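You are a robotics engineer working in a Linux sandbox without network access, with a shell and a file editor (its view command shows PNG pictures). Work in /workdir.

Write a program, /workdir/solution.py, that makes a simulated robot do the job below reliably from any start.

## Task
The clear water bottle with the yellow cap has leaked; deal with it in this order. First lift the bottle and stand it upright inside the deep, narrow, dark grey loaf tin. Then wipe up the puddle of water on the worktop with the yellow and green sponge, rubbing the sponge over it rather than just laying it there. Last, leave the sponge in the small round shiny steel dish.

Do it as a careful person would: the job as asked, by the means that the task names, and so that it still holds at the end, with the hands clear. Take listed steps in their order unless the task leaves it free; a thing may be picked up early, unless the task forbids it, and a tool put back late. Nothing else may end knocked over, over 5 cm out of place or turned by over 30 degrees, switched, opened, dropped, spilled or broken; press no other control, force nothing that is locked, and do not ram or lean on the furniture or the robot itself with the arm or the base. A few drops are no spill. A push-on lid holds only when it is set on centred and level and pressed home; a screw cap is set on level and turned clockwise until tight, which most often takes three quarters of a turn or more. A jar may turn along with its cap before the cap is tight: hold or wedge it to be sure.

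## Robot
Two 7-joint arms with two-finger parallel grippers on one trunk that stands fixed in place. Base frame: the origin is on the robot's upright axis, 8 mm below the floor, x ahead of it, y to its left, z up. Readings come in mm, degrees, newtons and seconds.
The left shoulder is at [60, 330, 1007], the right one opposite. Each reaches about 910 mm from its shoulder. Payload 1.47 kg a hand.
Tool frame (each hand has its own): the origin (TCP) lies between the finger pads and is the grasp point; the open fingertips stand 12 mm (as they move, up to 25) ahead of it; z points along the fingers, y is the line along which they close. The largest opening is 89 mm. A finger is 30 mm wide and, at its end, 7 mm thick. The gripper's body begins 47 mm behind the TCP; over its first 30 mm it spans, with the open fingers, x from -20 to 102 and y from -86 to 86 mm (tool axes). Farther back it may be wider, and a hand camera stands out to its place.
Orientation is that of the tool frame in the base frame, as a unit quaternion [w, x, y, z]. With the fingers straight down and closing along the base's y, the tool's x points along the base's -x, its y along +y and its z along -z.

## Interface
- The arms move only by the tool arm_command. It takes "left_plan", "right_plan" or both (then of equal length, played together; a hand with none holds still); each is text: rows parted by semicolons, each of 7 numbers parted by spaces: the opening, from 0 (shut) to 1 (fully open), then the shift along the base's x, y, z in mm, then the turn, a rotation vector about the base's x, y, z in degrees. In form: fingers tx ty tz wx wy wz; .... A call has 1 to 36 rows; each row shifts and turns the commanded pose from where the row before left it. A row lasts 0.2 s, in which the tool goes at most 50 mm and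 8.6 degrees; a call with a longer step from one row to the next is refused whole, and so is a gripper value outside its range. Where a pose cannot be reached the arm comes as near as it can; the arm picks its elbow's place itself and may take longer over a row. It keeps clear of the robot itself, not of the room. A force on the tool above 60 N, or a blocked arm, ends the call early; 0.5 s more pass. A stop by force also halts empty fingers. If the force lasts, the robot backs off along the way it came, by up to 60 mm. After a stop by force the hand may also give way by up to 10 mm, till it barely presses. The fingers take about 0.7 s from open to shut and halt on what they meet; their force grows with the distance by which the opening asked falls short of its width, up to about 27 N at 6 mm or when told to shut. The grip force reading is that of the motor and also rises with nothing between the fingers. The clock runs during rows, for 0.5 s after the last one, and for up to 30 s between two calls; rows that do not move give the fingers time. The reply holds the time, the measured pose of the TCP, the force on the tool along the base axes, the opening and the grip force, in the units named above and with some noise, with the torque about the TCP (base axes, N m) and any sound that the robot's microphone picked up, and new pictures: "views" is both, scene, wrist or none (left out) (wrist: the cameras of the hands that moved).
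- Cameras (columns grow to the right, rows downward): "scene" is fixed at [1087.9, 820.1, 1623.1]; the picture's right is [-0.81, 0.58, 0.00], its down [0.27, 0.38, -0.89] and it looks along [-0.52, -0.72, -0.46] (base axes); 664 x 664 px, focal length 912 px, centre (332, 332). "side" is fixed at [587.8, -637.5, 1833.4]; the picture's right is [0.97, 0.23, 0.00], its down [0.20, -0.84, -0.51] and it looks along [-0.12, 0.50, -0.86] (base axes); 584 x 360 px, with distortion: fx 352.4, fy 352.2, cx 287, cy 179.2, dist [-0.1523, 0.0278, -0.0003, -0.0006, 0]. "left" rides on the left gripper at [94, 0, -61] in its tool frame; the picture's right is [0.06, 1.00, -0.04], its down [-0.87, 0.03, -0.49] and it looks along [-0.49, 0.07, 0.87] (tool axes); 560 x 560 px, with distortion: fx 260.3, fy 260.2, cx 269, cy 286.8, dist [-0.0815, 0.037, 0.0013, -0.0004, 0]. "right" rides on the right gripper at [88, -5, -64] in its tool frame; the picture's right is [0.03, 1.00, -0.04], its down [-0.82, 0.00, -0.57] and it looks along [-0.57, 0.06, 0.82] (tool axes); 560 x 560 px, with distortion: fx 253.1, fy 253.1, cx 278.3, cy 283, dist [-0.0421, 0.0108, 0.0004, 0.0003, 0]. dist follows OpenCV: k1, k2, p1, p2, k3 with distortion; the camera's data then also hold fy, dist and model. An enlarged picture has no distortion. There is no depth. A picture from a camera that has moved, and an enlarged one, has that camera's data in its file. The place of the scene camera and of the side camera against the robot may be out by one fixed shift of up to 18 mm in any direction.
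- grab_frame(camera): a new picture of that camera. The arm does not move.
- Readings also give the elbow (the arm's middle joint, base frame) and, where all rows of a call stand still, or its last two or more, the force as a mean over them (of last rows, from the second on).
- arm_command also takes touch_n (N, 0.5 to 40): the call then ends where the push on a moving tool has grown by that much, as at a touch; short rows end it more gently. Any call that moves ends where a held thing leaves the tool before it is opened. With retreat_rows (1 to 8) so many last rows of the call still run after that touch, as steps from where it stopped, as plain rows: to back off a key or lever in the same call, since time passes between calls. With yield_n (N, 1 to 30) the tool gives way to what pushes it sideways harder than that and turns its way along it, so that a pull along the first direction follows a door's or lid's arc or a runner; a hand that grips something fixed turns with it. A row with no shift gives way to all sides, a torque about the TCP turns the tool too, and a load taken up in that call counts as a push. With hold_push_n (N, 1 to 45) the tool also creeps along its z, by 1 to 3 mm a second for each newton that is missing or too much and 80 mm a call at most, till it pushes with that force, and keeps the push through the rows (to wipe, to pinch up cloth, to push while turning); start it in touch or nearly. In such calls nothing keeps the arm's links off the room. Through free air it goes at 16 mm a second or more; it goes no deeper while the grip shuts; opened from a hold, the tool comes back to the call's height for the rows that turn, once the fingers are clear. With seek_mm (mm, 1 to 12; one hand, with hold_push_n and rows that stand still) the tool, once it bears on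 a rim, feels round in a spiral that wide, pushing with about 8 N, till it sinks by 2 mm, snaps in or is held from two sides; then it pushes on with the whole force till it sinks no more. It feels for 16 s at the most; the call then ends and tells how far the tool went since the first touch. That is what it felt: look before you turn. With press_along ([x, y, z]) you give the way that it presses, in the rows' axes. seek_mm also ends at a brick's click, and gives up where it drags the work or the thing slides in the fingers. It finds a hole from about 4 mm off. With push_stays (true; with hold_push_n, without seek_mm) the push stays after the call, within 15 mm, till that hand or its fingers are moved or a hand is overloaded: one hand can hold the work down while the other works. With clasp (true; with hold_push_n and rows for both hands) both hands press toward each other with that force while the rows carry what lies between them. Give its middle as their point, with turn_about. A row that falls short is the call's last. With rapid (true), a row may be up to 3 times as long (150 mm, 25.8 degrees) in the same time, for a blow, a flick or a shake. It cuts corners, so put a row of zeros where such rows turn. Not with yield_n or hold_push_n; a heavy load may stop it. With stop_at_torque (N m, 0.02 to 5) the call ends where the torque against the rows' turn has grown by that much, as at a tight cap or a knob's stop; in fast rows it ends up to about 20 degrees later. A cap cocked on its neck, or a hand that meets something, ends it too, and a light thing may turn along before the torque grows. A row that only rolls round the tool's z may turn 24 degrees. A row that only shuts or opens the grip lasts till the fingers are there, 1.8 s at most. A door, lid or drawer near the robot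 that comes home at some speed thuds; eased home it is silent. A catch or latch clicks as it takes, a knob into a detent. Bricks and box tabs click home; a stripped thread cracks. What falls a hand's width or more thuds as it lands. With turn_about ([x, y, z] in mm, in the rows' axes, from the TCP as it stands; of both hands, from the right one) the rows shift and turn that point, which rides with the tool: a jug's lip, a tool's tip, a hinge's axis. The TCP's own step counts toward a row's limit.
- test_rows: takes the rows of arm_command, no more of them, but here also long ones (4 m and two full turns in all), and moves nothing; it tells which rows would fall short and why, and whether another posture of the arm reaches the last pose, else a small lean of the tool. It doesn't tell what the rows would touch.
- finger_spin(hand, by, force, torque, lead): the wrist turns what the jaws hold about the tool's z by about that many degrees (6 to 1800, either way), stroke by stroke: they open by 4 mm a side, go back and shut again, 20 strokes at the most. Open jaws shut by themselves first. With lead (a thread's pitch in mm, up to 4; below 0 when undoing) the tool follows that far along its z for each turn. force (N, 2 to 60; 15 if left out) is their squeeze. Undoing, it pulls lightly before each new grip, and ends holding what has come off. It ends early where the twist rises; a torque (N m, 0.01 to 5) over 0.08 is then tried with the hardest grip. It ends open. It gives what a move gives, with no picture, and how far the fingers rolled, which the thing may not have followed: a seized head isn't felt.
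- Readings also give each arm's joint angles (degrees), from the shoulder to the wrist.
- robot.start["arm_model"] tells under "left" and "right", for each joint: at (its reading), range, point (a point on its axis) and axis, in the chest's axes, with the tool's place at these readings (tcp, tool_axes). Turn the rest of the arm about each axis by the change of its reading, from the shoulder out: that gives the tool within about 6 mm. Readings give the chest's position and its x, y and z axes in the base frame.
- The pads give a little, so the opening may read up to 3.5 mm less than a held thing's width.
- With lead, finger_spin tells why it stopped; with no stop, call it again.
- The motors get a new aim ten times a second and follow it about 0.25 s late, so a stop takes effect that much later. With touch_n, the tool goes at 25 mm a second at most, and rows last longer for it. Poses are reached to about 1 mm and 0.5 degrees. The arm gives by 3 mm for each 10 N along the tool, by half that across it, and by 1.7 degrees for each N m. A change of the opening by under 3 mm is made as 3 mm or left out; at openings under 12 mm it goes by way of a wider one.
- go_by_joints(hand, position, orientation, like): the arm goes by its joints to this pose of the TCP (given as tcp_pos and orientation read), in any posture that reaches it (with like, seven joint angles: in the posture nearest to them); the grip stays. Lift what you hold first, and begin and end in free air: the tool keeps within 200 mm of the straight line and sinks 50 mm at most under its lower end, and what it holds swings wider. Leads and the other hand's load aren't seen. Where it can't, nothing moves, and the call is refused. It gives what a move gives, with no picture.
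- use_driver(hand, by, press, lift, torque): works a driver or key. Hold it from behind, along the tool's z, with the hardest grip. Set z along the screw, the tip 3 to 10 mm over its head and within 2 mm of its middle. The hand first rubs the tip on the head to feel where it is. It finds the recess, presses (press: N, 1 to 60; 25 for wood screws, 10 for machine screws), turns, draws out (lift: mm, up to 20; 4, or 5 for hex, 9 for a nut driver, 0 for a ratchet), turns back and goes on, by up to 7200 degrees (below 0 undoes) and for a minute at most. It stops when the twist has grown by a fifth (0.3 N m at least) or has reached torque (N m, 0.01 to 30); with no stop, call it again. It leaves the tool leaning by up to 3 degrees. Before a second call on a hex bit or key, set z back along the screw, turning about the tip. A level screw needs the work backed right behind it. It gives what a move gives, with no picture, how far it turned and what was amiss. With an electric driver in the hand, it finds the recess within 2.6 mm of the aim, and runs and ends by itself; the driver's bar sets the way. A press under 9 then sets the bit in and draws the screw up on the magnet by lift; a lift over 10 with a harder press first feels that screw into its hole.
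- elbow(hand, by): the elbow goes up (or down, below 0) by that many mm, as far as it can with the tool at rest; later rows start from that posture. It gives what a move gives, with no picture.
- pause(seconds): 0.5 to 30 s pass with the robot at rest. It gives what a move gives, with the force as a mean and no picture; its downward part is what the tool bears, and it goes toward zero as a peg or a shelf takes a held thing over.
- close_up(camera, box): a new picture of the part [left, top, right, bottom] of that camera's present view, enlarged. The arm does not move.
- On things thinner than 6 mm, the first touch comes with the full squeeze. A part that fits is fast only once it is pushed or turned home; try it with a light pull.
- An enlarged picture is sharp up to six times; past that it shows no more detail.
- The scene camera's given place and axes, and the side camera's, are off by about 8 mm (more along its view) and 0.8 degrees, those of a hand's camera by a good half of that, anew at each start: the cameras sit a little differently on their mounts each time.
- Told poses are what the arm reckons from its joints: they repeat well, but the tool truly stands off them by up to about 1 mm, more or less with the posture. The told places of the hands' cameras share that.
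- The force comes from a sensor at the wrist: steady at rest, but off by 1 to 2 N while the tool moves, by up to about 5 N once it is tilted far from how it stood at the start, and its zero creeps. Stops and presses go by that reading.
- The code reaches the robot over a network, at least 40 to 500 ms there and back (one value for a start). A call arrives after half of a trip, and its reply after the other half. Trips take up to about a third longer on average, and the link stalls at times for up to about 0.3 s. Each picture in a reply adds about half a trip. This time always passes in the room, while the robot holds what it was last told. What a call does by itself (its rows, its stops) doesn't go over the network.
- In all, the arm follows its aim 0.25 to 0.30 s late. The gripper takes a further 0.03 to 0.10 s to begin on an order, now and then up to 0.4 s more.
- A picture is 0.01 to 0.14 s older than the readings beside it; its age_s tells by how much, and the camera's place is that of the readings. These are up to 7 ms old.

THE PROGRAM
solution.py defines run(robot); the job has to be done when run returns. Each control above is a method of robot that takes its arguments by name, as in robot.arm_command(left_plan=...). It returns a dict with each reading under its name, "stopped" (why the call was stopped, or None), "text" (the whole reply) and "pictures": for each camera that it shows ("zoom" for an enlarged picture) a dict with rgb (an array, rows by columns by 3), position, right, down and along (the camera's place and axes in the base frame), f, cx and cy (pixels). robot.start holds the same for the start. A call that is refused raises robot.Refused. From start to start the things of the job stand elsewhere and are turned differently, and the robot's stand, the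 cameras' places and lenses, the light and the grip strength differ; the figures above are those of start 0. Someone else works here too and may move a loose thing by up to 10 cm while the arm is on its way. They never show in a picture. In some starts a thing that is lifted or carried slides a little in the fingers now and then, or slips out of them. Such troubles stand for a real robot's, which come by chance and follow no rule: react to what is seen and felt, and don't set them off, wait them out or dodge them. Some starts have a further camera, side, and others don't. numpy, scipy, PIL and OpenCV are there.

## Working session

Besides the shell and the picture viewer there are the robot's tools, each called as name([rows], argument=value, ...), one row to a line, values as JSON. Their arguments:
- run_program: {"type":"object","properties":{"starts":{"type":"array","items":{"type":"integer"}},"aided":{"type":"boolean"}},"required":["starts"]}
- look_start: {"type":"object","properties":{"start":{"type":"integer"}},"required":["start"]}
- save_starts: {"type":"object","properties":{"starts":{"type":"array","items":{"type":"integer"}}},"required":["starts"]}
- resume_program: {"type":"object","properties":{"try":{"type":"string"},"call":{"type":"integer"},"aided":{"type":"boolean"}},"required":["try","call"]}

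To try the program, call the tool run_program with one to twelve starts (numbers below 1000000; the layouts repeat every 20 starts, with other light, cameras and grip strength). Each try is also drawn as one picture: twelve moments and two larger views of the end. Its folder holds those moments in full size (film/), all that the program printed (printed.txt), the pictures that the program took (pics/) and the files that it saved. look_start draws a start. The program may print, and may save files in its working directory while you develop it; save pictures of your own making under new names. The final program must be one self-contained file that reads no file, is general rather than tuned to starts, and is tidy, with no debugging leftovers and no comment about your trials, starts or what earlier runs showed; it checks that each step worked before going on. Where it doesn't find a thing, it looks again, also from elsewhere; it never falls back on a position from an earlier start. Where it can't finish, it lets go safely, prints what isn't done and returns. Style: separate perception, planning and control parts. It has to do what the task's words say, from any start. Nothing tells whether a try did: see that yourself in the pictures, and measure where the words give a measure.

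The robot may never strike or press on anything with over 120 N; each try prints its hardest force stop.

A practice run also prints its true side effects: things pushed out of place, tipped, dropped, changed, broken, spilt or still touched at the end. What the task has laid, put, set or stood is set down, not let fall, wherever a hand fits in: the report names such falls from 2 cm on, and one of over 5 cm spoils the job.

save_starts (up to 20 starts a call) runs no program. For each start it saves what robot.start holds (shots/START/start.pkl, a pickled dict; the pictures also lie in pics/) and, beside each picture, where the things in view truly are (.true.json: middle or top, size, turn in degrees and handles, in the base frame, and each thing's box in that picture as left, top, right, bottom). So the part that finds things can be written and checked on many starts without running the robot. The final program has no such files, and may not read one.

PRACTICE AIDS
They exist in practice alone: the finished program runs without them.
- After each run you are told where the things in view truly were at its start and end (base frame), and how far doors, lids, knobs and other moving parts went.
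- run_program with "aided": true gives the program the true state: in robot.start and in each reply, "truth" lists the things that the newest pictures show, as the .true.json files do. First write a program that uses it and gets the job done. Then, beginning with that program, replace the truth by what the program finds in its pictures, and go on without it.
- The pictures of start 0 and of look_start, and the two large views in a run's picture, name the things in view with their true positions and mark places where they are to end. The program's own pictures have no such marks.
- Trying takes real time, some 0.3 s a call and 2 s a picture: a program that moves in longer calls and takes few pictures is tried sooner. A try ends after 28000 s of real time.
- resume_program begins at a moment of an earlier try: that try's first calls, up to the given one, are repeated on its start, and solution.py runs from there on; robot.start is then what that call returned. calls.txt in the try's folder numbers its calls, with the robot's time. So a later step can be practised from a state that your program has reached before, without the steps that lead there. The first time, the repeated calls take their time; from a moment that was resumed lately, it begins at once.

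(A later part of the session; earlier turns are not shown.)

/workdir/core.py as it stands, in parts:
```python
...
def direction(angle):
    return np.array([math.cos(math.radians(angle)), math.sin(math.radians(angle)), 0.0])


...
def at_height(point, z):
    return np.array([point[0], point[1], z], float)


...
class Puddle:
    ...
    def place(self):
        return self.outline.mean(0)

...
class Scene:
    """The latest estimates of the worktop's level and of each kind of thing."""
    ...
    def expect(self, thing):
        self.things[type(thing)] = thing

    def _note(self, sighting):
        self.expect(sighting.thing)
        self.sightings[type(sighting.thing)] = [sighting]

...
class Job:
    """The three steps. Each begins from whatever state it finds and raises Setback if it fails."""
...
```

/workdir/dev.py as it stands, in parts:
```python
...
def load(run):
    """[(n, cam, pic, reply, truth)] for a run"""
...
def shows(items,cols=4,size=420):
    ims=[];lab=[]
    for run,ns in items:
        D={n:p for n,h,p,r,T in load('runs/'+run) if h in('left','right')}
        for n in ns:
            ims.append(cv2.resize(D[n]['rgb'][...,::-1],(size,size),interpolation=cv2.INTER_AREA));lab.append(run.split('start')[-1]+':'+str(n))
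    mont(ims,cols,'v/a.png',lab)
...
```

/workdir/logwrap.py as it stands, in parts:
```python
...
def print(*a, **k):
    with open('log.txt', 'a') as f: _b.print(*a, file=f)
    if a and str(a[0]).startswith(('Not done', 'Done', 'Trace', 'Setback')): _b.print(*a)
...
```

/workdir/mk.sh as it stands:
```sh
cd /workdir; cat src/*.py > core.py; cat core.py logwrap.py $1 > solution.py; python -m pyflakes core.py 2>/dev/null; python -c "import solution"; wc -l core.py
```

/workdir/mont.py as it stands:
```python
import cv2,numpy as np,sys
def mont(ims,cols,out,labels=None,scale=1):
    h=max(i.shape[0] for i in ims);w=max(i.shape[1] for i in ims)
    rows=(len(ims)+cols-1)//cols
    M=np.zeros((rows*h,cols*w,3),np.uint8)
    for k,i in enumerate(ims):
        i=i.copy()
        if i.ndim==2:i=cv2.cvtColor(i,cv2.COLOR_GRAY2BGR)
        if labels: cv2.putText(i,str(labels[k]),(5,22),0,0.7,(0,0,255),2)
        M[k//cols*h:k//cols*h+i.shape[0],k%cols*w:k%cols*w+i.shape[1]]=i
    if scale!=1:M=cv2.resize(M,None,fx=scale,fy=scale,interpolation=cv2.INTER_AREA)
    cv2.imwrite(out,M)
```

View /workdir/v/a.png

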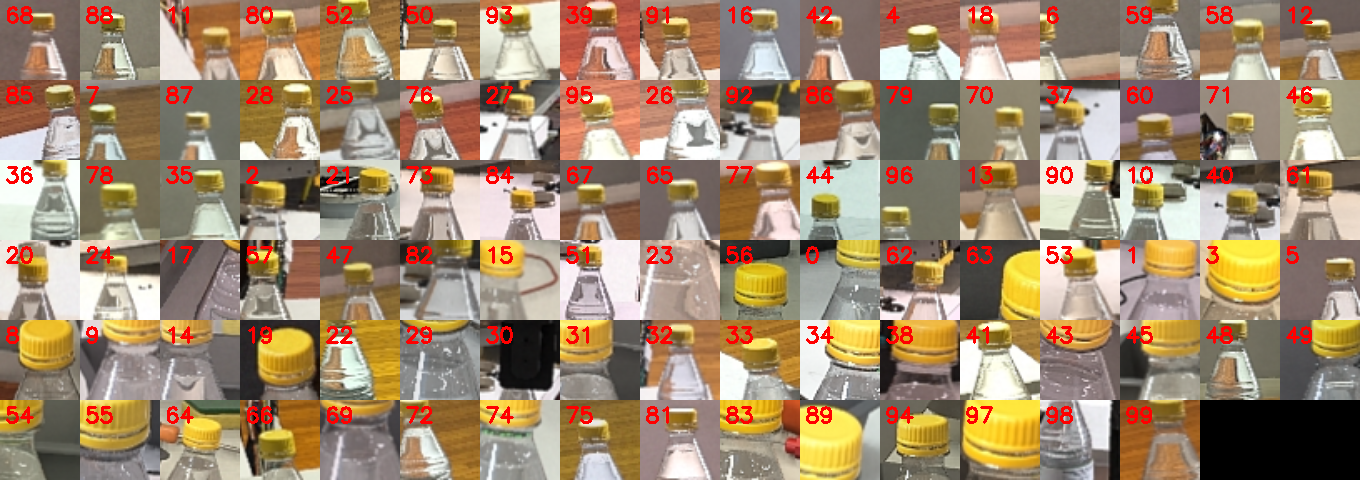

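run_program(starts=[442,1022,1028,1083,1087,1095,1003,1043,1032,1085], aided=true)

```text
start 442: the program ran to its end; ended at 264 s after 91 calls; force stops 0; side effects: none; picture: runs/025_start442/film.png
truly, at the start (base frame, mm): water bottle middle [455.0, -511.0, 1018.0], turned -132.0 degrees; loaf tin middle [547.0, -137.0, 950.0], turned -13.0 degrees; sponge middle [716.0, 114.0, 931.0]; steel parts dish middle [544.0, 294.0, 931.0], turned 86.0 degrees; lid middle [455.0, -511.0, 1114.0], turned -132.0 degrees
truly, at the end (base frame, mm): water bottle middle [548.0, -135.0, 1018.0], turned -87.0 degrees; loaf tin middle [547.0, -137.0, 950.0], turned -13.0 degrees; sponge middle [543.0, 292.0, 935.0]; steel parts dish middle [545.0, 294.0, 931.0], turned 86.0 degrees; baking tray middle [545.0, -458.0, 925.0], turned -90.0 degrees; lid middle [548.0, -135.0, 1114.0], turned -87.0 degrees
truly, parts that move: multimeter dial turns from 0 (shut) to 120 (open) degrees: 0 at the start, 0 to 0 on the way, 0 at the end
Done.

start 1022: the program ran to its end; ended at 302 s after 93 calls; force stops 0; side effects: none; picture: runs/025_start1022/film.png
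truly, at the start (base frame, mm): water bottle middle [455.0, -511.0, 1018.0], turned -132.0 degrees; loaf tin middle [547.0, -137.0, 950.0], turned -13.0 degrees; sponge middle [716.0, 114.0, 931.0]; steel parts dish middle [544.0, 294.0, 931.0], turned 86.0 degrees; lid middle [455.0, -511.0, 1114.0], turned -132.0 degrees
truly, at the end (base frame, mm): water bottle middle [549.0, -135.0, 1018.0], turned -87.0 degrees; loaf tin middle [547.0, -137.0, 950.0], turned -13.0 degrees; sponge middle [544.0, 291.0, 935.0]; steel parts dish middle [544.0, 294.0, 931.0], turned 86.0 degrees; baking tray middle [545.0, -458.0, 925.0], turned -90.0 degrees; lid middle [549.0, -135.0, 1114.0], turned -87.0 degrees
truly, parts that move: multimeter dial turns from 0 (shut) to 120 (open) degrees: 0 at the start, 0 to 0 on the way, 0 at the end; spare pack release button turns from 0 (shut) to 14 (open) degrees: -0 at the start, -0 to -0 on the way, -0 at the end
Done.

start 1028: the program ran to its end; ended at 317 s after 100 calls; force stops 0; side effects: none; picture: runs/025_start1028/film.png
truly, at the start (base frame, mm): water bottle middle [59.0, -648.0, 1007.0], turned 0.0 degrees; loaf tin middle [331.0, -436.0, 940.0], turned -20.0 degrees; sponge middle [706.0, -430.0, 921.0]; steel parts dish middle [514.0, -123.0, 921.0], turned 35.0 degrees; lid middle [59.0, -648.0, 1103.0], turned 0.0 degrees; baking tray middle [130.0, -687.0, 914.0], turned -128.0 degrees; browned thermal fuse middle [227.0, -833.0, 911.0], turned -129.0 degrees; new thermal fuse middle [307.0, -749.0, 911.0], turned -107.0 degrees
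truly, at the end (base frame, mm): water bottle middle [332.0, -434.0, 1007.0], turned 75.0 degrees; loaf tin middle [331.0, -436.0, 940.0], turned -20.0 degrees; sponge middle [511.0, -124.0, 925.0]; steel parts dish middle [514.0, -123.0, 921.0], turned 35.0 degrees; lid middle [332.0, -434.0, 1103.0], turned 75.0 degrees; oven temperature sensor middle [420.0, -579.0, 911.0], turned -140.0 degrees; cross screwdriver middle [564.0, -427.0, 921.0], turned -74.0 degrees; black lead plug middle [540.0, -695.0, 951.0], turned -128.0 degrees; red lead plug middle [519.0, -722.0, 951.0], turned -128.0 degrees; new thermal fuse middle [307.0, -749.0, 911.0], turned -107.0 degrees
truly, parts that move: multimeter dial turns from 0 (shut) to 120 (open) degrees: 0 at the start, 0 to 0 on the way, 0 at the end; spare pack release button turns from 0 (shut) to 14 (open) degrees: -0 at the start, -0 to -0 on the way, -0 at the end; spares drawer slides from 0 (shut) to 400 (open) mm: 0 at the start, 0 to 0 on the way, 0 at the end
Done.

start 1083: the program ran to its end; ended at 284 s after 97 calls; force stops 0; side effects: none; picture: runs/025_start1083/film.png
truly, at the start (base frame, mm): water bottle middle [468.0, -534.0, 1010.0], turned -90.0 degrees; loaf tin middle [565.0, -179.0, 944.0], turned -1.0 degrees; sponge middle [782.0, 65.0, 927.0]; steel parts dish middle [554.0, 175.0, 926.0], turned 41.0 degrees; lid middle [468.0, -534.0, 1103.0], turned -90.0 degrees
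truly, at the end (base frame, mm): water bottle middle [565.0, -177.0, 1010.0], turned -45.0 degrees; loaf tin middle [565.0, -179.0, 944.0], turned -1.0 degrees; sponge middle [554.0, 173.0, 931.0]; steel parts dish middle [554.0, 175.0, 926.0], turned 41.0 degrees; baking tray middle [551.0, -495.0, 920.0], turned -92.0 degrees; lid middle [565.0, -177.0, 1103.0], turned -45.0 degrees
truly, parts that move: tool drawer slides from 0 (shut) to 400 (open) mm: 0 at the start, 0 to 0 on the way, 0 at the end; multimeter dial turns from 0 (shut) to 120 (open) degrees: 0 at the start, 0 to 0 on the way, 0 at the end; spare pack release button turns from 0 (shut) to 14 (open) degrees: -0 at the start, -0 to -0 on the way, -0 at the end; spares drawer slides from 0 (shut) to 400 (open) mm: 0 at the start, 0 to 0 on the way, 0 at the end
Done.

start 1087: the program ran to its end; ended at 272 s after 89 calls; force stops 0; side effects: none; picture: runs/025_start1087/film.png
truly, at the start (base frame, mm): water bottle middle [435.0, -446.0, 1015.0], turned 117.0 degrees; loaf tin middle [514.0, -90.0, 951.0], turned 8.0 degrees; sponge middle [750.0, 140.0, 935.0]; steel parts dish middle [478.0, 337.0, 934.0], turned -29.0 degrees; lid middle [435.0, -446.0, 1105.0], turned 117.0 degrees
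truly, at the end (base frame, mm): water bottle middle [517.0, -89.0, 1015.0], turned 162.0 degrees; loaf tin middle [514.0, -90.0, 951.0], turned 8.0 degrees; sponge middle [475.0, 338.0, 939.0]; steel parts dish middle [478.0, 337.0, 934.0], turned -29.0 degrees; baking tray middle [517.0, -391.0, 927.0], turned -89.0 degrees
truly, parts that move: multimeter dial turns from 0 (shut) to 120 (open) degrees: 0 at the start, 0 to 0 on the way, 0 at the end
Done.

start 1095: the program ran to its end; ended at 312 s after 109 calls; force stops 0; side effects: none; picture: runs/025_start1095/film.png
truly, at the start (base frame, mm): water bottle middle [605.0, -454.0, 1018.0], turned -167.0 degrees; loaf tin middle [548.0, -81.0, 952.0], turned -12.0 degrees; sponge middle [686.0, 188.0, 934.0]; steel parts dish middle [449.0, 315.0, 933.0], turned 73.0 degrees; lid middle [605.0, -454.0, 1112.0], turned -167.0 degrees; baking tray middle [587.0, -382.0, 926.0], turned -85.0 degrees
truly, at the end (base frame, mm): water bottle middle [550.0, -79.0, 1018.0], turned -123.0 degrees; loaf tin middle [548.0, -81.0, 952.0], turned -12.0 degrees; sponge middle [447.0, 315.0, 938.0]; steel parts dish middle [449.0, 315.0, 933.0], turned 73.0 degrees; baking tray middle [587.0, -382.0, 926.0], turned -85.0 degrees
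truly, parts that move: multimeter dial turns from 0 (shut) to 120 (open) degrees: 0 at the start, 0 to 0 on the way, 0 at the end
Done.

start 1003: the program ran to its end; ended at 293 s after 99 calls; force stops 0; side effects: none; picture: runs/025_start1003/film.png
truly, at the start (base frame, mm): water bottle middle [468.0, -534.0, 1010.0], turned -90.0 degrees; loaf tin middle [565.0, -179.0, 944.0], turned -1.0 degrees; sponge middle [782.0, 65.0, 927.0]; steel parts dish middle [554.0, 175.0, 926.0], turned 41.0 degrees
truly, at the end (base frame, mm): water bottle middle [565.0, -179.0, 1010.0], turned -44.0 degrees; loaf tin middle [565.0, -179.0, 944.0], turned -1.0 degrees; sponge middle [553.0, 174.0, 931.0]; steel parts dish middle [555.0, 175.0, 926.0], turned 41.0 degrees; lid middle [565.0, -179.0, 1103.0], turned -44.0 degrees; baking tray middle [551.0, -495.0, 920.0], turned -92.0 degrees
truly, parts that move: tool drawer slides from 0 (shut) to 400 (open) mm: 0 at the start, 0 to 0 on the way, 0 at the end; multimeter dial turns from 0 (shut) to 120 (open) degrees: 0 at the start, 0 to 0 on the way, 0 at the end; spare pack release button turns from 0 (shut) to 14 (open) degrees: -0 at the start, -0 to -0 on the way, -0 at the end; spares drawer slides from 0 (shut) to 400 (open) mm: 0 at the start, 0 to 0 on the way, 0 at the end
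Done.

start 1043: the program ran to its end; ended at 282 s after 100 calls; force stops 0; side effects: none; picture: runs/025_start1043/film.png
truly, at the start (base frame, mm): water bottle middle [468.0, -534.0, 1010.0], turned -90.0 degrees; loaf tin middle [565.0, -179.0, 944.0], turned -1.0 degrees; sponge middle [782.0, 65.0, 927.0]; steel parts dish middle [554.0, 175.0, 926.0], turned 41.0 degrees; lid middle [468.0, -534.0, 1103.0], turned -90.0 degrees
truly, at the end (base frame, mm): water bottle middle [566.0, -177.0, 1010.0], turned -45.0 degrees; loaf tin middle [565.0, -179.0, 944.0], turned -1.0 degrees; sponge middle [552.0, 174.0, 931.0]; steel parts dish middle [555.0, 175.0, 926.0], turned 41.0 degrees; baking tray middle [551.0, -495.0, 920.0], turned -92.0 degrees; lid middle [566.0, -177.0, 1103.0], turned -45.0 degrees
truly, parts that move: tool drawer slides from 0 (shut) to 400 (open) mm: 0 at the start, 0 to 0 on the way, 0 at the end; multimeter dial turns from 0 (shut) to 120 (open) degrees: 0 at the start, 0 to 0 on the way, 0 at the end; spare pack release button turns from 0 (shut) to 14 (open) degrees: -0 at the start, -0 to -0 on the way, -0 at the end; spares drawer slides from 0 (shut) to 400 (open) mm: 0 at the start, 0 to 0 on the way, 0 at the end
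Done.

start 1032: the program ran to its end; ended at 278 s after 97 calls; force stops 0; side effects: none; picture: runs/025_start1032/film.png
truly, at the start (base frame, mm): water bottle middle [481.0, -523.0, 1016.0], turned 155.0 degrees; loaf tin middle [524.0, -98.0, 952.0], turned -8.0 degrees; sponge middle [762.0, 76.0, 935.0]; steel parts dish middle [515.0, 268.0, 935.0], turned 16.0 degrees
truly, at the end (base frame, mm): water bottle middle [525.0, -97.0, 1016.0], turned -145.0 degrees; loaf tin middle [524.0, -98.0, 952.0], turned -8.0 degrees; sponge middle [513.0, 269.0, 939.0]; steel parts dish middle [515.0, 268.0, 935.0], turned 16.0 degrees; baking tray middle [553.0, -451.0, 929.0], turned -91.0 degrees
truly, parts that move: tool drawer slides from 0 (shut) to 400 (open) mm: 0 at the start, 0 to 0 on the way, 0 at the end; multimeter dial turns from 0 (shut) to 120 (open) degrees: 0 at the start, 0 to 0 on the way, 0 at the end; spares drawer slides from 0 (shut) to 400 (open) mm: 0 at the start, 0 to 0 on the way, 0 at the end
Done.

start 1085: the program ran to its end; ended at 285 s after 98 calls; force stops 0; side effects: none; picture: runs/025_start1085/film.png
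truly, at the start (base frame, mm): water bottle middle [559.0, -403.0, 1016.0], turned 127.0 degrees; loaf tin middle [457.0, -117.0, 952.0], turned -162.0 degrees; sponge middle [690.0, 152.0, 935.0]; steel parts dish middle [482.0, 392.0, 935.0], turned 63.0 degrees; lid middle [559.0, -403.0, 1106.0], turned 127.0 degrees; oven temperature sensor middle [645.0, -153.0, 925.0], turned -60.0 degrees; baking tray middle [502.0, -424.0, 928.0], turned -89.0 degrees; cross screwdriver middle [672.0, 58.0, 933.0], turned 7.0 degrees
truly, at the end (base frame, mm): water bottle middle [456.0, -114.0, 1015.0], turned 171.0 degrees; loaf tin middle [457.0, -117.0, 952.0], turned -162.0 degrees; sponge middle [480.0, 392.0, 939.0]; steel parts dish middle [483.0, 392.0, 935.0], turned 63.0 degrees; baking tray middle [502.0, -424.0, 928.0], turned -89.0 degrees; lid middle [456.0, -114.0, 1105.0], turned 171.0 degrees
truly, parts that move: spare pack release button turns from 0 (shut) to 14 (open) degrees: -0 at the start, -0 to -0 on the way, -0 at the end; multimeter dial turns from 0 (shut) to 120 (open) degrees: 0 at the start, 0 to 0 on the way, 0 at the end
Done.
```

```bash
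cd /workdir && export OMP_NUM_THREADS=1 OPENBLAS_NUM_THREADS=1 && cat > t_log.py <<'E'
import sys,glob,re
for run in sorted(sum([glob.glob('runs/'+a+'*') for a in sys.argv[1:]],[])):
    out=[];n=0
    for l in open(run+'/log.txt'):
        w=l.split()
        if w[0]=='#' and w[1].isdigit(): n=w[1]
        elif w[0]=='search' and w[-1]!='None': out.append('s%s%d'%(w[1][0],1000*float(w[-1])))
        elif w[0]=='relocate': out.append('%s%d'%(w[1][0],1000*float(w[-1])) if w[2]=='True' else '!%s@%s'%(w[1][0],n))
        elif w[0]=='triangulate' and w[2]=='False': out.append('!t%s@%s'%(w[1][0],n))
        elif w[-1]=='False': out.append('!%s.%s@%s'%(w[0],w[1],n))
        elif 'wet_share' in l: out.append('wet%.2f'%float(w[-1]))
        elif l.startswith('Setback'): out.append('['+l[9:40].strip()+']')
    print(run.split('start')[-1],*out)
E
python t_log.py 025; rm -f v/a.png; python - <<'E'
from dev import *
D=[n for n,h,p,r,T in load('runs/025_start1095') if h in('left','right') and n]
shows([('025_start1095',D[:21])],7,240)
E
```

```text
1003 sT229 sP21 sD193 sB48 T229 B51 B52 T196 P28 D168 sS26 S31 T190 D168 P27 wet0.00 D171 S26 B52 T208
1022 sT228 sS28 sP38 sD169 sB49 T208 B51 !tB@19 B47 T201 P40 D164 S31 T202 D165 P40 wet0.00 D165 S27 B47 T194
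1028 sT187 sS27 sP42 sD229 sB41 T145 B53 B51 T206 P17 D207 S30 T210 D208 P16 wet0.00 D183 S26 B49 T204
1032 sT179 sP11 sD197 sB49 T189 B53 B52 T156 P11 D169 sS30 S29 T163 D167 P11 wet0.00 D186 S29 B54 T169
1043 sB27 sT209 sP21 sD157 T216 B53 B51 T195 P15 D145 sS25 S32 T205 D143 P15 wet0.00 D141 S28 B48 T196
1083 sB33 sT171 sP19 sD185 T167 B50 B47 T181 P10 D165 sS26 S32 T185 D165 P10 wet0.00 D150 S28 B49 T183
1085 sB41 sT195 sP18 sD233 T131 B51 B47 T212 P19 D185 sS30 S30 T210 D186 P19 wet0.00 D183 S29 B46 T204
1087 sB42 sT279 sS30 sP38 sD229 T195 B52 B52 T220 P40 D164 S30 T227 D161 P41 wet0.00 D160 S8 B52 T227
1095 sT211 sS24 sP52 sD199 sB52 T221 B51 B50 T201 P53 D142 S29 T189 D142 P54 wet0.00 D135 S30 B50 T202
442 sT229 sS28 sP32 sD193 sB50 T240 B52 !tB@19 B48 T215 P33 D176 S30 T213 D174 P33 wet0.00 D169 S28 B47 T196
```

View /workdir/v/a.png

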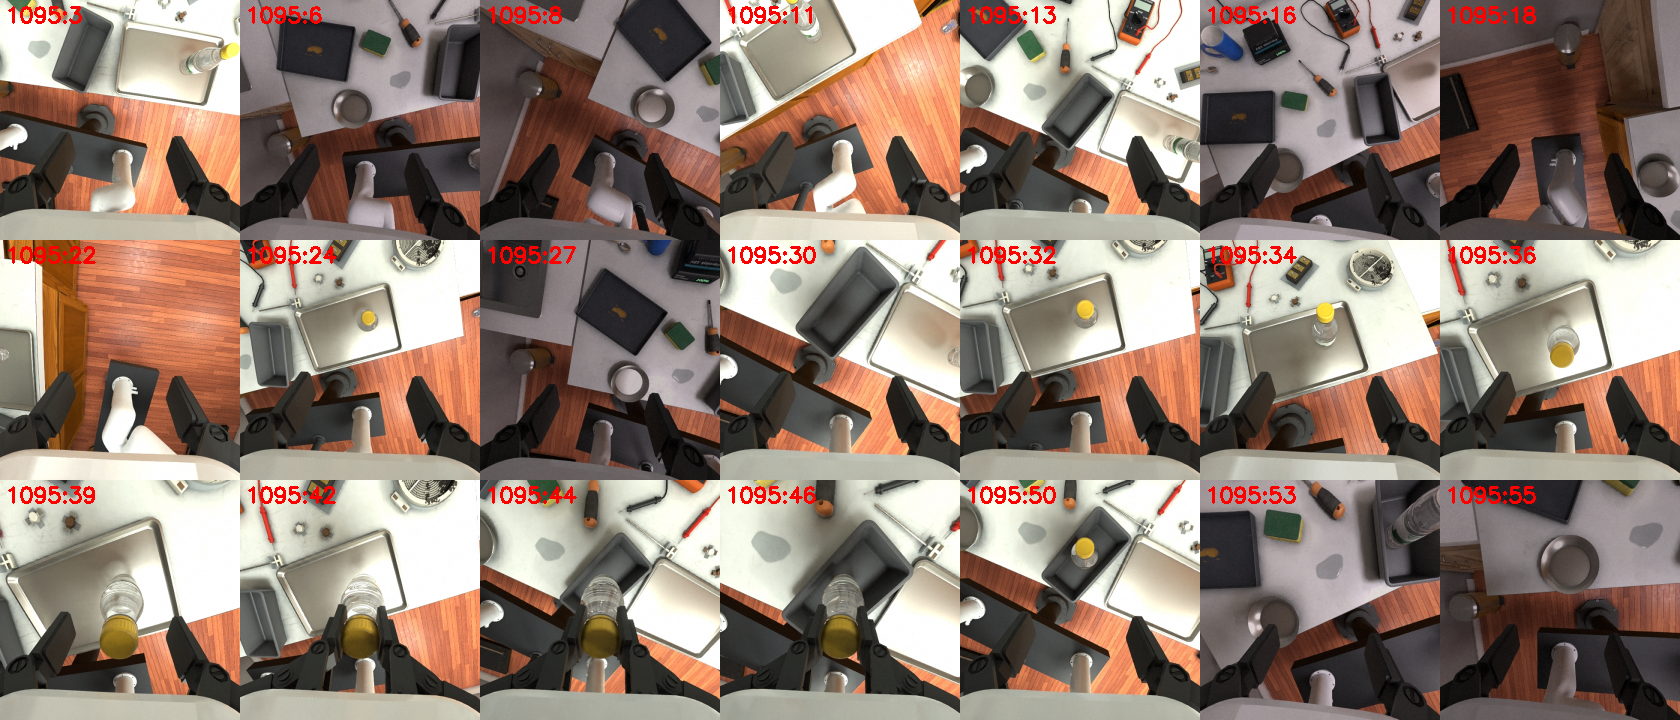

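```bash
cd /workdir && cat x_lies.py; ls -d runs/016_* | tr '\n' ' '; echo; for r in runs/01[2457]* runs/025*; do [ -f $r/log.txt ] && awk -v r=$r '/^#    -> (loaf tin|steel parts|cross|baking|enamel)/{c++; l=$0} END{if(c)print r,c,l}' $r/log.txt; done
```

```text
def _prelude(robot):
    import os, random
    n = int(os.getcwd().split('start')[-1]); rnd = random.Random(n); used = set()
    def off():
        d = rnd.uniform(40, 100) * direction(rnd.uniform(0, 360)); print('Trace lie', np.round(d)); return d
    def once(tag):
        if tag in used: return False
        used.add(tag); print('Trace', tag); return True
    def shift(scene, kind, d):
        scene.expect(replace(scene[kind], place=scene[kind].place + d))
    carry, confirm, stands, hover = Job.take_bottle, Job.confirm, Scene.stands, Job.hover_over_puddle
    def carry2(self):
        pose = carry(self)
        if once('tin %d' % (n % 2)):
            d = off(); shift(self.scene, Tin, d); pose = pose.at(pose.p + d)
            if n % 2: Scene.stands = lambda s, k, v: setattr(Scene, 'stands', stands) or True
        return pose
    def confirm2(self, kind, view):
        confirm(self, kind, view)
        if n % 3 == (0 if kind is Bottle else 1) and once('approach ' + kind.__name__): shift(self.scene, kind, off())
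        return self.scene[kind]
    inspect = Job.inspect
    def inspect2(self, kind, *a):
        inspect(self, kind, *a)
        if kind is Dish and self.arm.load is not None and once('dish'):
            shift(self.scene, Dish, off())
            if n % 2: Scene.stands = lambda s, k, v: setattr(Scene, 'stands', stands) or True
        return self.scene[kind]
    def hover2(self):
        if n % 3 == 2 and once('sponge slip'):
            f = rnd.uniform(0.1, 0.9); p = self.arm.pose
            self.arm.move(p.backed_to(self.scene.worktop + 135), 28)
            self.arm.move(self.arm.pose.at(at_height(p.p * (1 - f) + f * self.scene[Puddle].place, self.arm.pose.p[2])), 28)
            self.arm.asked_opening = 80; self.arm._send(np.zeros((3, 6)))
        return hover(self)
    Job.take_bottle, Job.confirm, Job.inspect, Job.hover_over_puddle = carry2, confirm2, inspect2, hover2
    globals()['WIPE_ROUNDS'] = 1
runs/016_start211 runs/016_start212 runs/016_start213 runs/016_start214 runs/016_start215 runs/016_start216 runs/016_start217 runs/016_start218 runs/016_start219 runs/016_start227 
runs/012_start63 1 #    -> steel parts dish [555.0, 177.0, 926.0] 41.0 0
```

```bash
cd /workdir && cat > x_lies2.py <<'E'

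def _prelude(robot):
    import os, random
    n = int(os.getcwd().split('start')[-1]); rnd = random.Random(n); used = set()
    def once(tag):
        if tag in used: return False
        used.add(tag); print('   staged', tag); return True
    inspect, search = Job.inspect, Scene.search
    def inspect2(self, kind, *a):
        inspect(self, kind, *a)
        if kind in (Bottle, Sponge) and once('between views ' + kind.__name__):
            d = rnd.uniform(15, 100) * direction(rnd.uniform(0, 360)); print('   staged', np.round(d))
            s = self.scene.sightings[kind][-1]; v = copy.copy(s.view); v.told_position = v.told_position + d
            self.scene._note(replace(s, thing=replace(s.thing, place=s.thing.place + d), view=v))
        return self.scene[kind]
    def search2(self, kind, views):
        search(self, kind, views)
        if kind in self and kind is (Bottle, Sponge, Dish, Tin)[n % 4] and once('false sighting ' + kind.__name__):
            self.expect(replace(self[kind], place=at_height((1150, 100) if n % 3 else (450, 750), self[kind].place[2])))
    Job.inspect, Scene.search = inspect2, search2
E
sh mk.sh x_lies2.py
```

```text
1584 core.py
```

run_program(starts=[1061,1044,1084,1020,1029,1062,1051,1010,1013,1035], aided=true)

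```text
start 1061: the program ran to its end; ended at 309 s after 108 calls; force stops 0; side effects: none; picture: runs/026_start1061/film.png
truly, at the start (base frame, mm): water bottle middle [607.0, -290.0, 1005.0], turned 172.0 degrees; loaf tin middle [544.0, -111.0, 942.0], turned 12.0 degrees; sponge middle [793.0, 120.0, 926.0]; steel parts dish middle [539.0, 288.0, 925.0], turned 126.0 degrees; lid middle [607.0, -290.0, 1094.0], turned 172.0 degrees
truly, at the end (base frame, mm): water bottle middle [544.0, -110.0, 1005.0], turned -159.0 degrees; loaf tin middle [544.0, -111.0, 942.0], turned 12.0 degrees; sponge middle [536.0, 289.0, 930.0]; steel parts dish middle [539.0, 288.0, 925.0], turned 126.0 degrees; baking tray middle [554.0, -423.0, 919.0], turned -91.0 degrees
truly, parts that move: multimeter dial turns from 0 (shut) to 120 (open) degrees: 0 at the start, 0 to 0 on the way, 0 at the end; spare pack release button turns from 0 (shut) to 14 (open) degrees: -0 at the start, -0 to -0 on the way, -0 at the end; spares drawer slides from 0 (shut) to 400 (open) mm: 0 at the start, 0 to 0 on the way, 0 at the end
Setback: the sponge is not where it was
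Done.

start 1044: the program ran to its end; ended at 368 s after 148 calls; force stops 0; side effects: none; picture: runs/026_start1044/film.png
truly, at the start (base frame, mm): water bottle middle [698.0, 146.0, 1019.0], turned 158.0 degrees; loaf tin middle [479.0, 294.0, 954.0], turned -121.0 degrees; sponge middle [523.0, 689.0, 937.0]; steel parts dish middle [124.0, 634.0, 937.0], turned -116.0 degrees
truly, at the end (base frame, mm): water bottle middle [484.0, 294.0, 1019.0], turned 176.0 degrees; loaf tin middle [479.0, 294.0, 954.0], turned -121.0 degrees; sponge middle [123.0, 633.0, 941.0]; steel parts dish middle [124.0, 634.0, 937.0], turned -116.0 degrees; lid middle [484.0, 294.0, 1110.0], turned 176.0 degrees; cross screwdriver middle [516.0, 564.0, 936.0], turned 14.0 degrees
truly, parts that move: spare pack release button turns from 0 (shut) to 14 (open) degrees: -0 at the start, -0 to -0 on the way, -0 at the end; spray bottle trigger turns from 0 (shut) to 20 (open) degrees: -0 at the start, -0 to -0 on the way, -0 at the end; multimeter dial turns from 0 (shut) to 120 (open) degrees: 0 at the start, 0 to 0 on the way, 0 at the end; tool drawer slides from 0 (shut) to 400 (open) mm: 0 at the start, 0 to 0 on the way, 0 at the end; spares drawer slides from 0 (shut) to 400 (open) mm: 0 at the start, 0 to 0 on the way, 0 at the end
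Setback: the bottle is not where it was
Setback: the cap has slid down to the fingertips
Done.

start 1084: the program ran to its end; ended at 339 s after 121 calls; force stops 0; side effects: none; picture: runs/026_start1084/film.png
truly, at the start (base frame, mm): water bottle middle [698.0, 146.0, 1019.0], turned 158.0 degrees; loaf tin middle [479.0, 294.0, 954.0], turned -121.0 degrees; sponge middle [523.0, 689.0, 937.0]; steel parts dish middle [124.0, 634.0, 937.0], turned -116.0 degrees; cross screwdriver middle [516.0, 564.0, 936.0], turned 14.0 degrees
truly, at the end (base frame, mm): water bottle middle [480.0, 293.0, 1019.0], turned 174.0 degrees; loaf tin middle [479.0, 294.0, 954.0], turned -121.0 degrees; sponge middle [125.0, 633.0, 941.0]; steel parts dish middle [124.0, 634.0, 937.0], turned -116.0 degrees; lid middle [480.0, 293.0, 1110.0], turned 174.0 degrees; cross screwdriver middle [516.0, 564.0, 936.0], turned 14.0 degrees
truly, parts that move: spare pack release button turns from 0 (shut) to 14 (open) degrees: -0 at the start, -0 to -0 on the way, -0 at the end; multimeter dial turns from 0 (shut) to 120 (open) degrees: 0 at the start, 0 to 0 on the way, 0 at the end; tool drawer slides from 0 (shut) to 400 (open) mm: 0 at the start, 0 to 0 on the way, 0 at the end; spares drawer slides from 0 (shut) to 400 (open) mm: 0 at the start, 0 to 0 on the way, 0 at the end
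Setback: the bottle is not where it was
Done.

start 1020: the program ran to its end; ended at 361 s after 124 calls; force stops 0; side effects: none; picture: runs/026_start1020/film.png
truly, at the start (base frame, mm): water bottle middle [544.0, -491.0, 1021.0], turned 51.0 degrees; loaf tin middle [559.0, -154.0, 956.0], turned -1.0 degrees; sponge middle [743.0, 88.0, 939.0]; steel parts dish middle [569.0, 178.0, 938.0], turned 178.0 degrees
truly, at the end (base frame, mm): water bottle middle [561.0, -154.0, 1020.0], turned 81.0 degrees; loaf tin middle [559.0, -154.0, 956.0], turned -1.0 degrees; sponge middle [569.0, 176.0, 943.0]; steel parts dish middle [569.0, 178.0, 938.0], turned 178.0 degrees; baking tray middle [533.0, -473.0, 932.0], turned -95.0 degrees; lid middle [561.0, -154.0, 1112.0], turned 81.0 degrees
truly, parts that move: multimeter dial turns from 0 (shut) to 120 (open) degrees: 0 at the start, 0 to 0 on the way, 0 at the end; spare pack release button turns from 0 (shut) to 14 (open) degrees: -0 at the start, -0 to -0 on the way, -0 at the end
Setback: the bottle is not where it was
Done.

start 1029: the program ran to its end; ended at 324 s after 125 calls; force stops 0; side effects: none; picture: runs/026_start1029/film.png
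truly, at the start (base frame, mm): water bottle middle [461.0, -322.0, 1017.0], turned -46.0 degrees; loaf tin middle [533.0, -96.0, 949.0], turned 19.0 degrees; sponge middle [736.0, 138.0, 931.0]; steel parts dish middle [524.0, 234.0, 930.0], turned 4.0 degrees; lid middle [461.0, -322.0, 1113.0], turned -46.0 degrees
truly, at the end (base frame, mm): water bottle middle [536.0, -94.0, 1017.0], turned -17.0 degrees; loaf tin middle [533.0, -96.0, 949.0], turned 19.0 degrees; sponge middle [524.0, 235.0, 935.0]; steel parts dish middle [524.0, 234.0, 930.0], turned 4.0 degrees; baking tray middle [548.0, -413.0, 924.0], turned -87.0 degrees
truly, parts that move: multimeter dial turns from 0 (shut) to 120 (open) degrees: 0 at the start, 0 to 0 on the way, 0 at the end; spare pack release button turns from 0 (shut) to 14 (open) degrees: -0 at the start, -0 to -0 on the way, -0 at the end; spares drawer slides from 0 (shut) to 400 (open) mm: 0 at the start, 0 to 0 on the way, 0 at the end
Setback: the sponge is not where it was
Done.

start 1062: the program ran to its end; ended at 307 s after 114 calls; force stops 0; side effects: none; picture: runs/026_start1062/film.png
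truly, at the start (base frame, mm): water bottle middle [455.0, -511.0, 1018.0], turned -132.0 degrees; loaf tin middle [547.0, -137.0, 950.0], turned -13.0 degrees; sponge middle [716.0, 114.0, 931.0]; steel parts dish middle [544.0, 294.0, 931.0], turned 86.0 degrees; lid middle [455.0, -511.0, 1114.0], turned -132.0 degrees
truly, at the end (base frame, mm): water bottle middle [548.0, -136.0, 1018.0], turned -87.0 degrees; loaf tin middle [547.0, -137.0, 950.0], turned -13.0 degrees; sponge middle [543.0, 296.0, 935.0]; steel parts dish middle [544.0, 294.0, 931.0], turned 86.0 degrees; baking tray middle [545.0, -458.0, 925.0], turned -90.0 degrees; lid middle [548.0, -136.0, 1114.0], turned -87.0 degrees
truly, parts that move: tool drawer slides from 0 (shut) to 400 (open) mm: 0 at the start, 0 to 0 on the way, 0 at the end; multimeter dial turns from 0 (shut) to 120 (open) degrees: 0 at the start, 0 to 0 on the way, 0 at the end; spares drawer slides from 0 (shut) to 400 (open) mm: 0 at the start, 0 to 0 on the way, 0 at the end; spare pack release button turns from 0 (shut) to 14 (open) degrees: -0 at the start, -0 to -0 on the way, -0 at the end
Setback: the dish is not where it was
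Done.

start 1051: the program ran to its end; ended at 314 s after 108 calls; force stops 0; side effects: none; picture: runs/026_start1051/film.png
truly, at the start (base frame, mm): water bottle middle [538.0, -449.0, 1006.0], turned 149.0 degrees; loaf tin middle [498.0, -100.0, 943.0], turned -6.0 degrees; sponge middle [778.0, 121.0, 927.0]; steel parts dish middle [565.0, 374.0, 926.0], turned -81.0 degrees; lid middle [538.0, -449.0, 1095.0], turned 149.0 degrees
truly, at the end (base frame, mm): water bottle middle [497.0, -100.0, 1006.0], turned -166.0 degrees; loaf tin middle [498.0, -100.0, 943.0], turned -6.0 degrees; sponge middle [564.0, 374.0, 931.0]; steel parts dish middle [567.0, 376.0, 926.0], turned -81.0 degrees; baking tray middle [482.0, -431.0, 919.0], turned -95.0 degrees
truly, parts that move: spare pack release button turns from 0 (shut) to 14 (open) degrees: -0 at the start, -0 to -0 on the way, -0 at the end; multimeter dial turns from 0 (shut) to 120 (open) degrees: 0 at the start, 0 to 0 on the way, 0 at the end
Setback: the tin is not where it was
Done.

start 1010: the program ran to its end; ended at 312 s after 111 calls; force stops 0; side effects: none; picture: runs/026_start1010/film.png
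truly, at the start (base frame, mm): water bottle middle [455.0, -399.0, 1013.0], turned -142.0 degrees; loaf tin middle [526.0, -180.0, 947.0], turned -8.0 degrees; sponge middle [820.0, 45.0, 930.0]; steel parts dish middle [446.0, 151.0, 930.0], turned -163.0 degrees; lid middle [454.0, -399.0, 1104.0], turned -142.0 degrees
truly, at the end (base frame, mm): water bottle middle [527.0, -177.0, 1012.0], turned -112.0 degrees; loaf tin middle [526.0, -180.0, 947.0], turned -8.0 degrees; sponge middle [448.0, 149.0, 934.0]; steel parts dish middle [446.0, 151.0, 930.0], turned -163.0 degrees; baking tray middle [499.0, -482.0, 923.0], turned -92.0 degrees; lid middle [527.0, -177.0, 1104.0], turned -112.0 degrees
truly, parts that move: multimeter dial turns from 0 (shut) to 120 (open) degrees: 0 at the start, 0 to 0 on the way, 0 at the end; spare pack release button turns from 0 (shut) to 14 (open) degrees: -0 at the start, -0 to -0 on the way, -0 at the end; spray bottle trigger turns from 0 (shut) to 20 (open) degrees: -0 at the start, -0 to -0 on the way, -0 at the end; spares drawer slides from 0 (shut) to 400 (open) mm: 0 at the start, 0 to 0 on the way, 0 at the end
Setback: the dish is not where it was
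Done.

start 1013: the program ran to its end; ended at 378 s after 128 calls; force stops 0; side effects: none; picture: runs/026_start1013/film.png
truly, at the start (base frame, mm): water bottle middle [572.0, -371.0, 1016.0], turned -160.0 degrees; loaf tin middle [526.0, -173.0, 953.0], turned -12.0 degrees; sponge middle [730.0, 80.0, 937.0]; steel parts dish middle [585.0, 226.0, 936.0], turned 82.0 degrees; lid middle [572.0, -371.0, 1105.0], turned -160.0 degrees
truly, at the end (base frame, mm): water bottle middle [527.0, -172.0, 1016.0], turned -145.0 degrees; loaf tin middle [526.0, -173.0, 953.0], turned -12.0 degrees; sponge middle [583.0, 230.0, 941.0]; steel parts dish middle [585.0, 226.0, 936.0], turned 82.0 degrees; baking tray middle [495.0, -459.0, 929.0], turned -96.0 degrees; lid middle [527.0, -172.0, 1105.0], turned -145.0 degrees
truly, parts that move: multimeter dial turns from 0 (shut) to 120 (open) degrees: 0 at the start, 0 to 0 on the way, 0 at the end; spare pack release button turns from 0 (shut) to 14 (open) degrees: -0 at the start, -0 to -0 on the way, -0 at the end; spray bottle trigger turns from 0 (shut) to 20 (open) degrees: -0 at the start, -0 to -0 on the way, -0 at the end
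Setback: the sponge is not where it was
Done.

start 1035: the program ran to its end; ended at 424 s after 153 calls; force stops 0; side effects: none; picture: runs/026_start1035/film.png
truly, at the start (base frame, mm): water bottle middle [605.0, -454.0, 1018.0], turned -167.0 degrees; loaf tin middle [548.0, -81.0, 952.0], turned -12.0 degrees; sponge middle [686.0, 188.0, 934.0]; steel parts dish middle [449.0, 315.0, 933.0], turned 73.0 degrees; lid middle [605.0, -454.0, 1112.0], turned -167.0 degrees; baking tray middle [587.0, -382.0, 926.0], turned -85.0 degrees; oven temperature sensor middle [726.0, -131.0, 923.0], turned -91.0 degrees
truly, at the end (base frame, mm): water bottle middle [549.0, -79.0, 1018.0], turned -123.0 degrees; loaf tin middle [548.0, -81.0, 952.0], turned -12.0 degrees; sponge middle [447.0, 316.0, 938.0]; steel parts dish middle [449.0, 315.0, 933.0], turned 73.0 degrees; baking tray middle [587.0, -382.0, 926.0], turned -85.0 degrees
truly, parts that move: multimeter dial turns from 0 (shut) to 120 (open) degrees: 0 at the start, 0 to 0 on the way, 0 at the end; spare pack release button turns from 0 (shut) to 14 (open) degrees: -0 at the start, -0 to -0 on the way, -0 at the end
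Setback: the tin is not where it was
Done.
```

```bash
cd /workdir && export OMP_NUM_THREADS=1 OPENBLAS_NUM_THREADS=1 && python t_log.py 026; python t_reach.py 026 | head -10; grep -n -B3 -A3 "steel parts" runs/026_start1051/log.txt | cut -c1-170 | head -30; grep -B8 -A1 "cap has slid" runs/026_start1044/log.txt | cut -c1-150
```

```text
1010 sB41 sT195 sP20 sD23 T198 B54 !tB@13 B50 B49 T199 P16 !D@36 [the dish is not where it was] P15 sD185 D199 sS27 S27 !tS@57 S30 T199 D197 P15 wet0.00 D175 S24 B49 T195
1013 sB39 sT180 sP52 sD190 T166 B51 !tB@13 B50 B52 T197 P53 D154 sS28 !S@48 [the sponge is not where it was] P53 D161 sS28 sS28 sS28 sS25 S28 !tS@76 S29 T199 D158 P54 wet0.00 D152 S27 B50 T176
1020 sT192 sP56 sD201 sB44 T212 !B@17 !B@19 !B@21 !B@23 [the bottle is not where it was] sB44 sS27 sB44 sB41 T194 B53 !tB@44 B38 B48 T170 P56 D187 S28 !tS@72 S30 T180 D176 P56 wet0.00 D191 S27 B50 T200
1029 sB48 sT203 sP13 sD150 T132 B52 !tB@13 B48 B48 T205 P12 D121 sS29 !S@49 !S@51 !S@53 !S@55 [the sponge is not where it was] P13 D132 sS29 sS23 S30 !tS@73 S29 T199 D133 P13 wet0.00 D130 S23 B48 T212
1035 sT165 sP25 sD216 sS30 sB50 B53 !T@33 !T@35 !T@37 !T@39 [the tin is not where it was] sT165 sT165 sT165 sT165 sT165 sT139 T191 B48 B49 T172 P25 D163 S30 !tS@101 S29 T189 D170 P25 wet0.00 D171 S24 B48 T182
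1044 sT245 sP49 sS29 sD125 sB40 T206 !B@21 !B@23 !B@25 !B@27 [the bottle is not where it was] sB40 sB40 sB40 sB39 T203 B54 !tB@53 B46 [the cap has slid down to the fi] T206 B53 B50 T214 P53 D210 S29 !tS@96 S27 T218 D206 P53 wet0.00 D227 S28 B50 T223
1051 sT268 sP34 sD177 sB43 B54 !T@16 !T@19 [the tin is not where it was] sT210 sS30 T227 B53 B49 T180 P37 D181 S31 !tS@56 S30 T181 D180 P37 wet0.00 D195 S30 B51 T177
1061 sB35 sT243 sS28 sP40 sD178 T172 B49 !tB@13 B37 B47 T221 P42 D144 !S@38 [the sponge is not where it was] P42 D152 sS28 sS26 S32 !tS@56 S30 T220 D151 P42 wet0.00 D143 S31 B47 T230
1062 sT235 sP20 sD155 sB48 T229 B51 !tB@18 B41 B51 T208 P21 !D@41 !D@43 !D@45 !D@47 [the dish is not where it was] P21 sS27 sD110 D135 S30 !tS@62 S30 T209 D131 P20 wet0.00 D130 S29 B51 T207
1084 sT210 sS27 sP19 sD85 sB38 [the bottle is not where it was] sB38 sB38 sB38 sB37 T204 B51 !tB@42 B54 B50 T219 P21 D186 S29 !tS@68 S30 T204 D187 P22 wet0.00 D183 S15 B49 T195
026_start1010 48.1 [(2, 92), (3, 69), (3, 70)] []
026_start1013 42.3 [(3, 109), (4, 86), (4, 87)] []
026_start1020 51.6 [(3, 105), (4, 82), (4, 83)] []
026_start1029 66.5 [(4, 83), (4, 84), (4, 106)] []
026_start1035 63.7 [(4, 111), (4, 112), (4, 134)] []
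026_start1044 62.1 [(3, 106), (3, 107), (5, 129)] []
026_start1051 42.4 [(4, 66), (4, 67), (4, 89)] []
026_start1061 41.6 [(3, 89), (4, 66), (4, 67)] []
026_start1062 54.8 [(3, 72), (3, 95), (4, 73)] []
026_start1084 65.7 [(3, 79), (4, 78), (4, 102)] []
175-    Scene stands Dish True
176-# 98 293.8 l [559.7, 377.5, 959.3] ypr -30 30 0 F [-1.1, 2.3, -0.2] o 43.6 5.6 J -4 -6 -5 133 33 33 -65 touch_n stopped in row 18 (left hand): the force on the tool c
177-#    -> sponge [566.0, 375.0, 932.0] None None
178:#    -> steel parts dish [568.0, 376.0, 926.0] -81.0 0
179-# 99 grab_frame left
180-    Dish shows_in True
181-# 100 295.6 l [559.1, 376.8, 958.5] ypr -30 30 0 F [-1.2, 2.4, -2.2] o 80.4 0.0 J -4 -6 -5 133 34 33 -66 
# 58 116.7 l [675.7, 151.6, 1144.5] ypr -15 30 -0 F [-0.2, -0.5, -0.2] o 88.8 0.1 J -19 12 40 87 -12 53 8 
# 59 119.3 l [697.0, 145.7, 1105.9] ypr -15 30 0 F [-0.3, -0.3, 0.3] o 88.8 0.0 J -16 17 38 87 -16 48 11 touch_n 
# 60 grab_frame left
# 61 121.2 l [696.9, 145.6, 1106.1] ypr -15 30 0 F [-0.7, -0.6, 0.2] o 31.1 27.5 J -16 17 38 87 -17 48 11 
# 62 123.6 l [697.7, 145.6, 1202.8] ypr -15 30 0 F [-0.3, 0.0, -4.3] o 29.7 27.4 J -10 21 38 65 -18 67 9 
#    -> water bottle [698.0, 146.0, 1078.0] 159.0 0
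# 63 grab_frame left
    Job bottle_rise 64.44286265720257
Setback: the cap has slid down to the fingertips
# 64 128.4 l [698.3, 145.3, 1143.6] ypr -15 30 -0 F [-0.1, -0.2, -2.9] o 29.7 27.3 J -13 18 37 80 -16 55 9 touch_n stopped in row 20 (left hand): the 
```

```bash
cd /workdir && sh mk.sh && cp core.py solution.py && awk 'length>120{print FILENAME": "FNR}' solution.py; grep -c -E "practice|truth|pickle" solution.py; python -m pyflakes solution.py; sed -n '/def look_at/,/def verify/p' solution.py; md5sum solution.py
```

```text
1584 core.py
0
    def look_at(self, target, distance, side=0, reach=None, earlier_views=()):
        reaches, obstacles = [reach] if reach else self.reaches, Obstacles(self.scene)
        return self.look_from(*plan_look(reaches, target, distance, side, obstacles, self.arm.points, earlier_views))

    def look_round(self, kind, stances, reach=None, earlier_views=()):
        """Yield a view of a thing for each (distance, side) within reach, each from a new direction."""
        for distance, side in stances:
            try:
                earlier_views += (self.look_at(self.scene[kind].place, distance, side, reach, earlier_views),)
            except NoWay:
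                continue
            yield earlier_views[-1]

    def survey(self, *kinds):
        """Look over the worktop, from ever new places, till each of these things has been seen."""
        spots = itertools.islice(self.search_spots, len(SEARCH_SPOTS))
        while missing := [kind for kind in kinds if kind not in self.scene]:
            spot = next(spots, None)
            if spot is None:
                raise Setback(f"the {missing[0].__name__.lower()} is nowhere to be seen")
            reaches = sorted(self.reaches, key=lambda reach: reach is not self.arm.reach)
            views = [self.look_at(reach.spot(*spot, self.scene.worktop), 400, 0, reach) for reach in reaches]
            for kind in (Bottle, Tin, Sponge, Puddle, Dish):
                if kind not in self.scene:
                    self.scene.search(kind, views)

    def look_closely(self, kind, distance, reach=None):
        """Place a thing anew from close by, from other sides too if need be; tells whether it was there."""
        self.survey(kind)
        stances = (distance, 0), (distance + 70, 60), (distance + 70, -60), (distance + 70, 0)
        return any(self.scene.relocate(kind, view) for view in self.look_round(kind, stances, reach))

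    def inspect(self, kind, distance, reach=None):
        if not self.look_closely(kind, distance, reach):
            self.scene.forget(kind)
            raise Moved(kind)
        return self.scene[kind]

    def pinpoint(self, kind, distance, side, reach=None):
        """Place the bottle or the sponge by two close views that agree, the second turned by about side."""
        self.inspect(kind, distance, reach)
        stances = (distance, side), (distance, -30), (distance, 30), (distance, 0)
        for view in self.look_round(kind, stances, self.arm.reach, (self.scene.views[-1],)):
            if self.scene.triangulate(kind, view):
                return self.scene[kind]
            self.scene.relocate(kind, view)
        self.scene.forget(kind)
        raise Moved(kind)

    def confirm(self, kind, view):
        if not (self.scene.triangulate(kind, view) or self.scene[kind].shows_in(view)):
            raise Moved(kind)
        return self.scene[kind]

    def verify(self, kind, view):
fb7d2a5f7e8f5d47af5b233710d47bbb  solution.py
python3.13: No module named pyflakes
```

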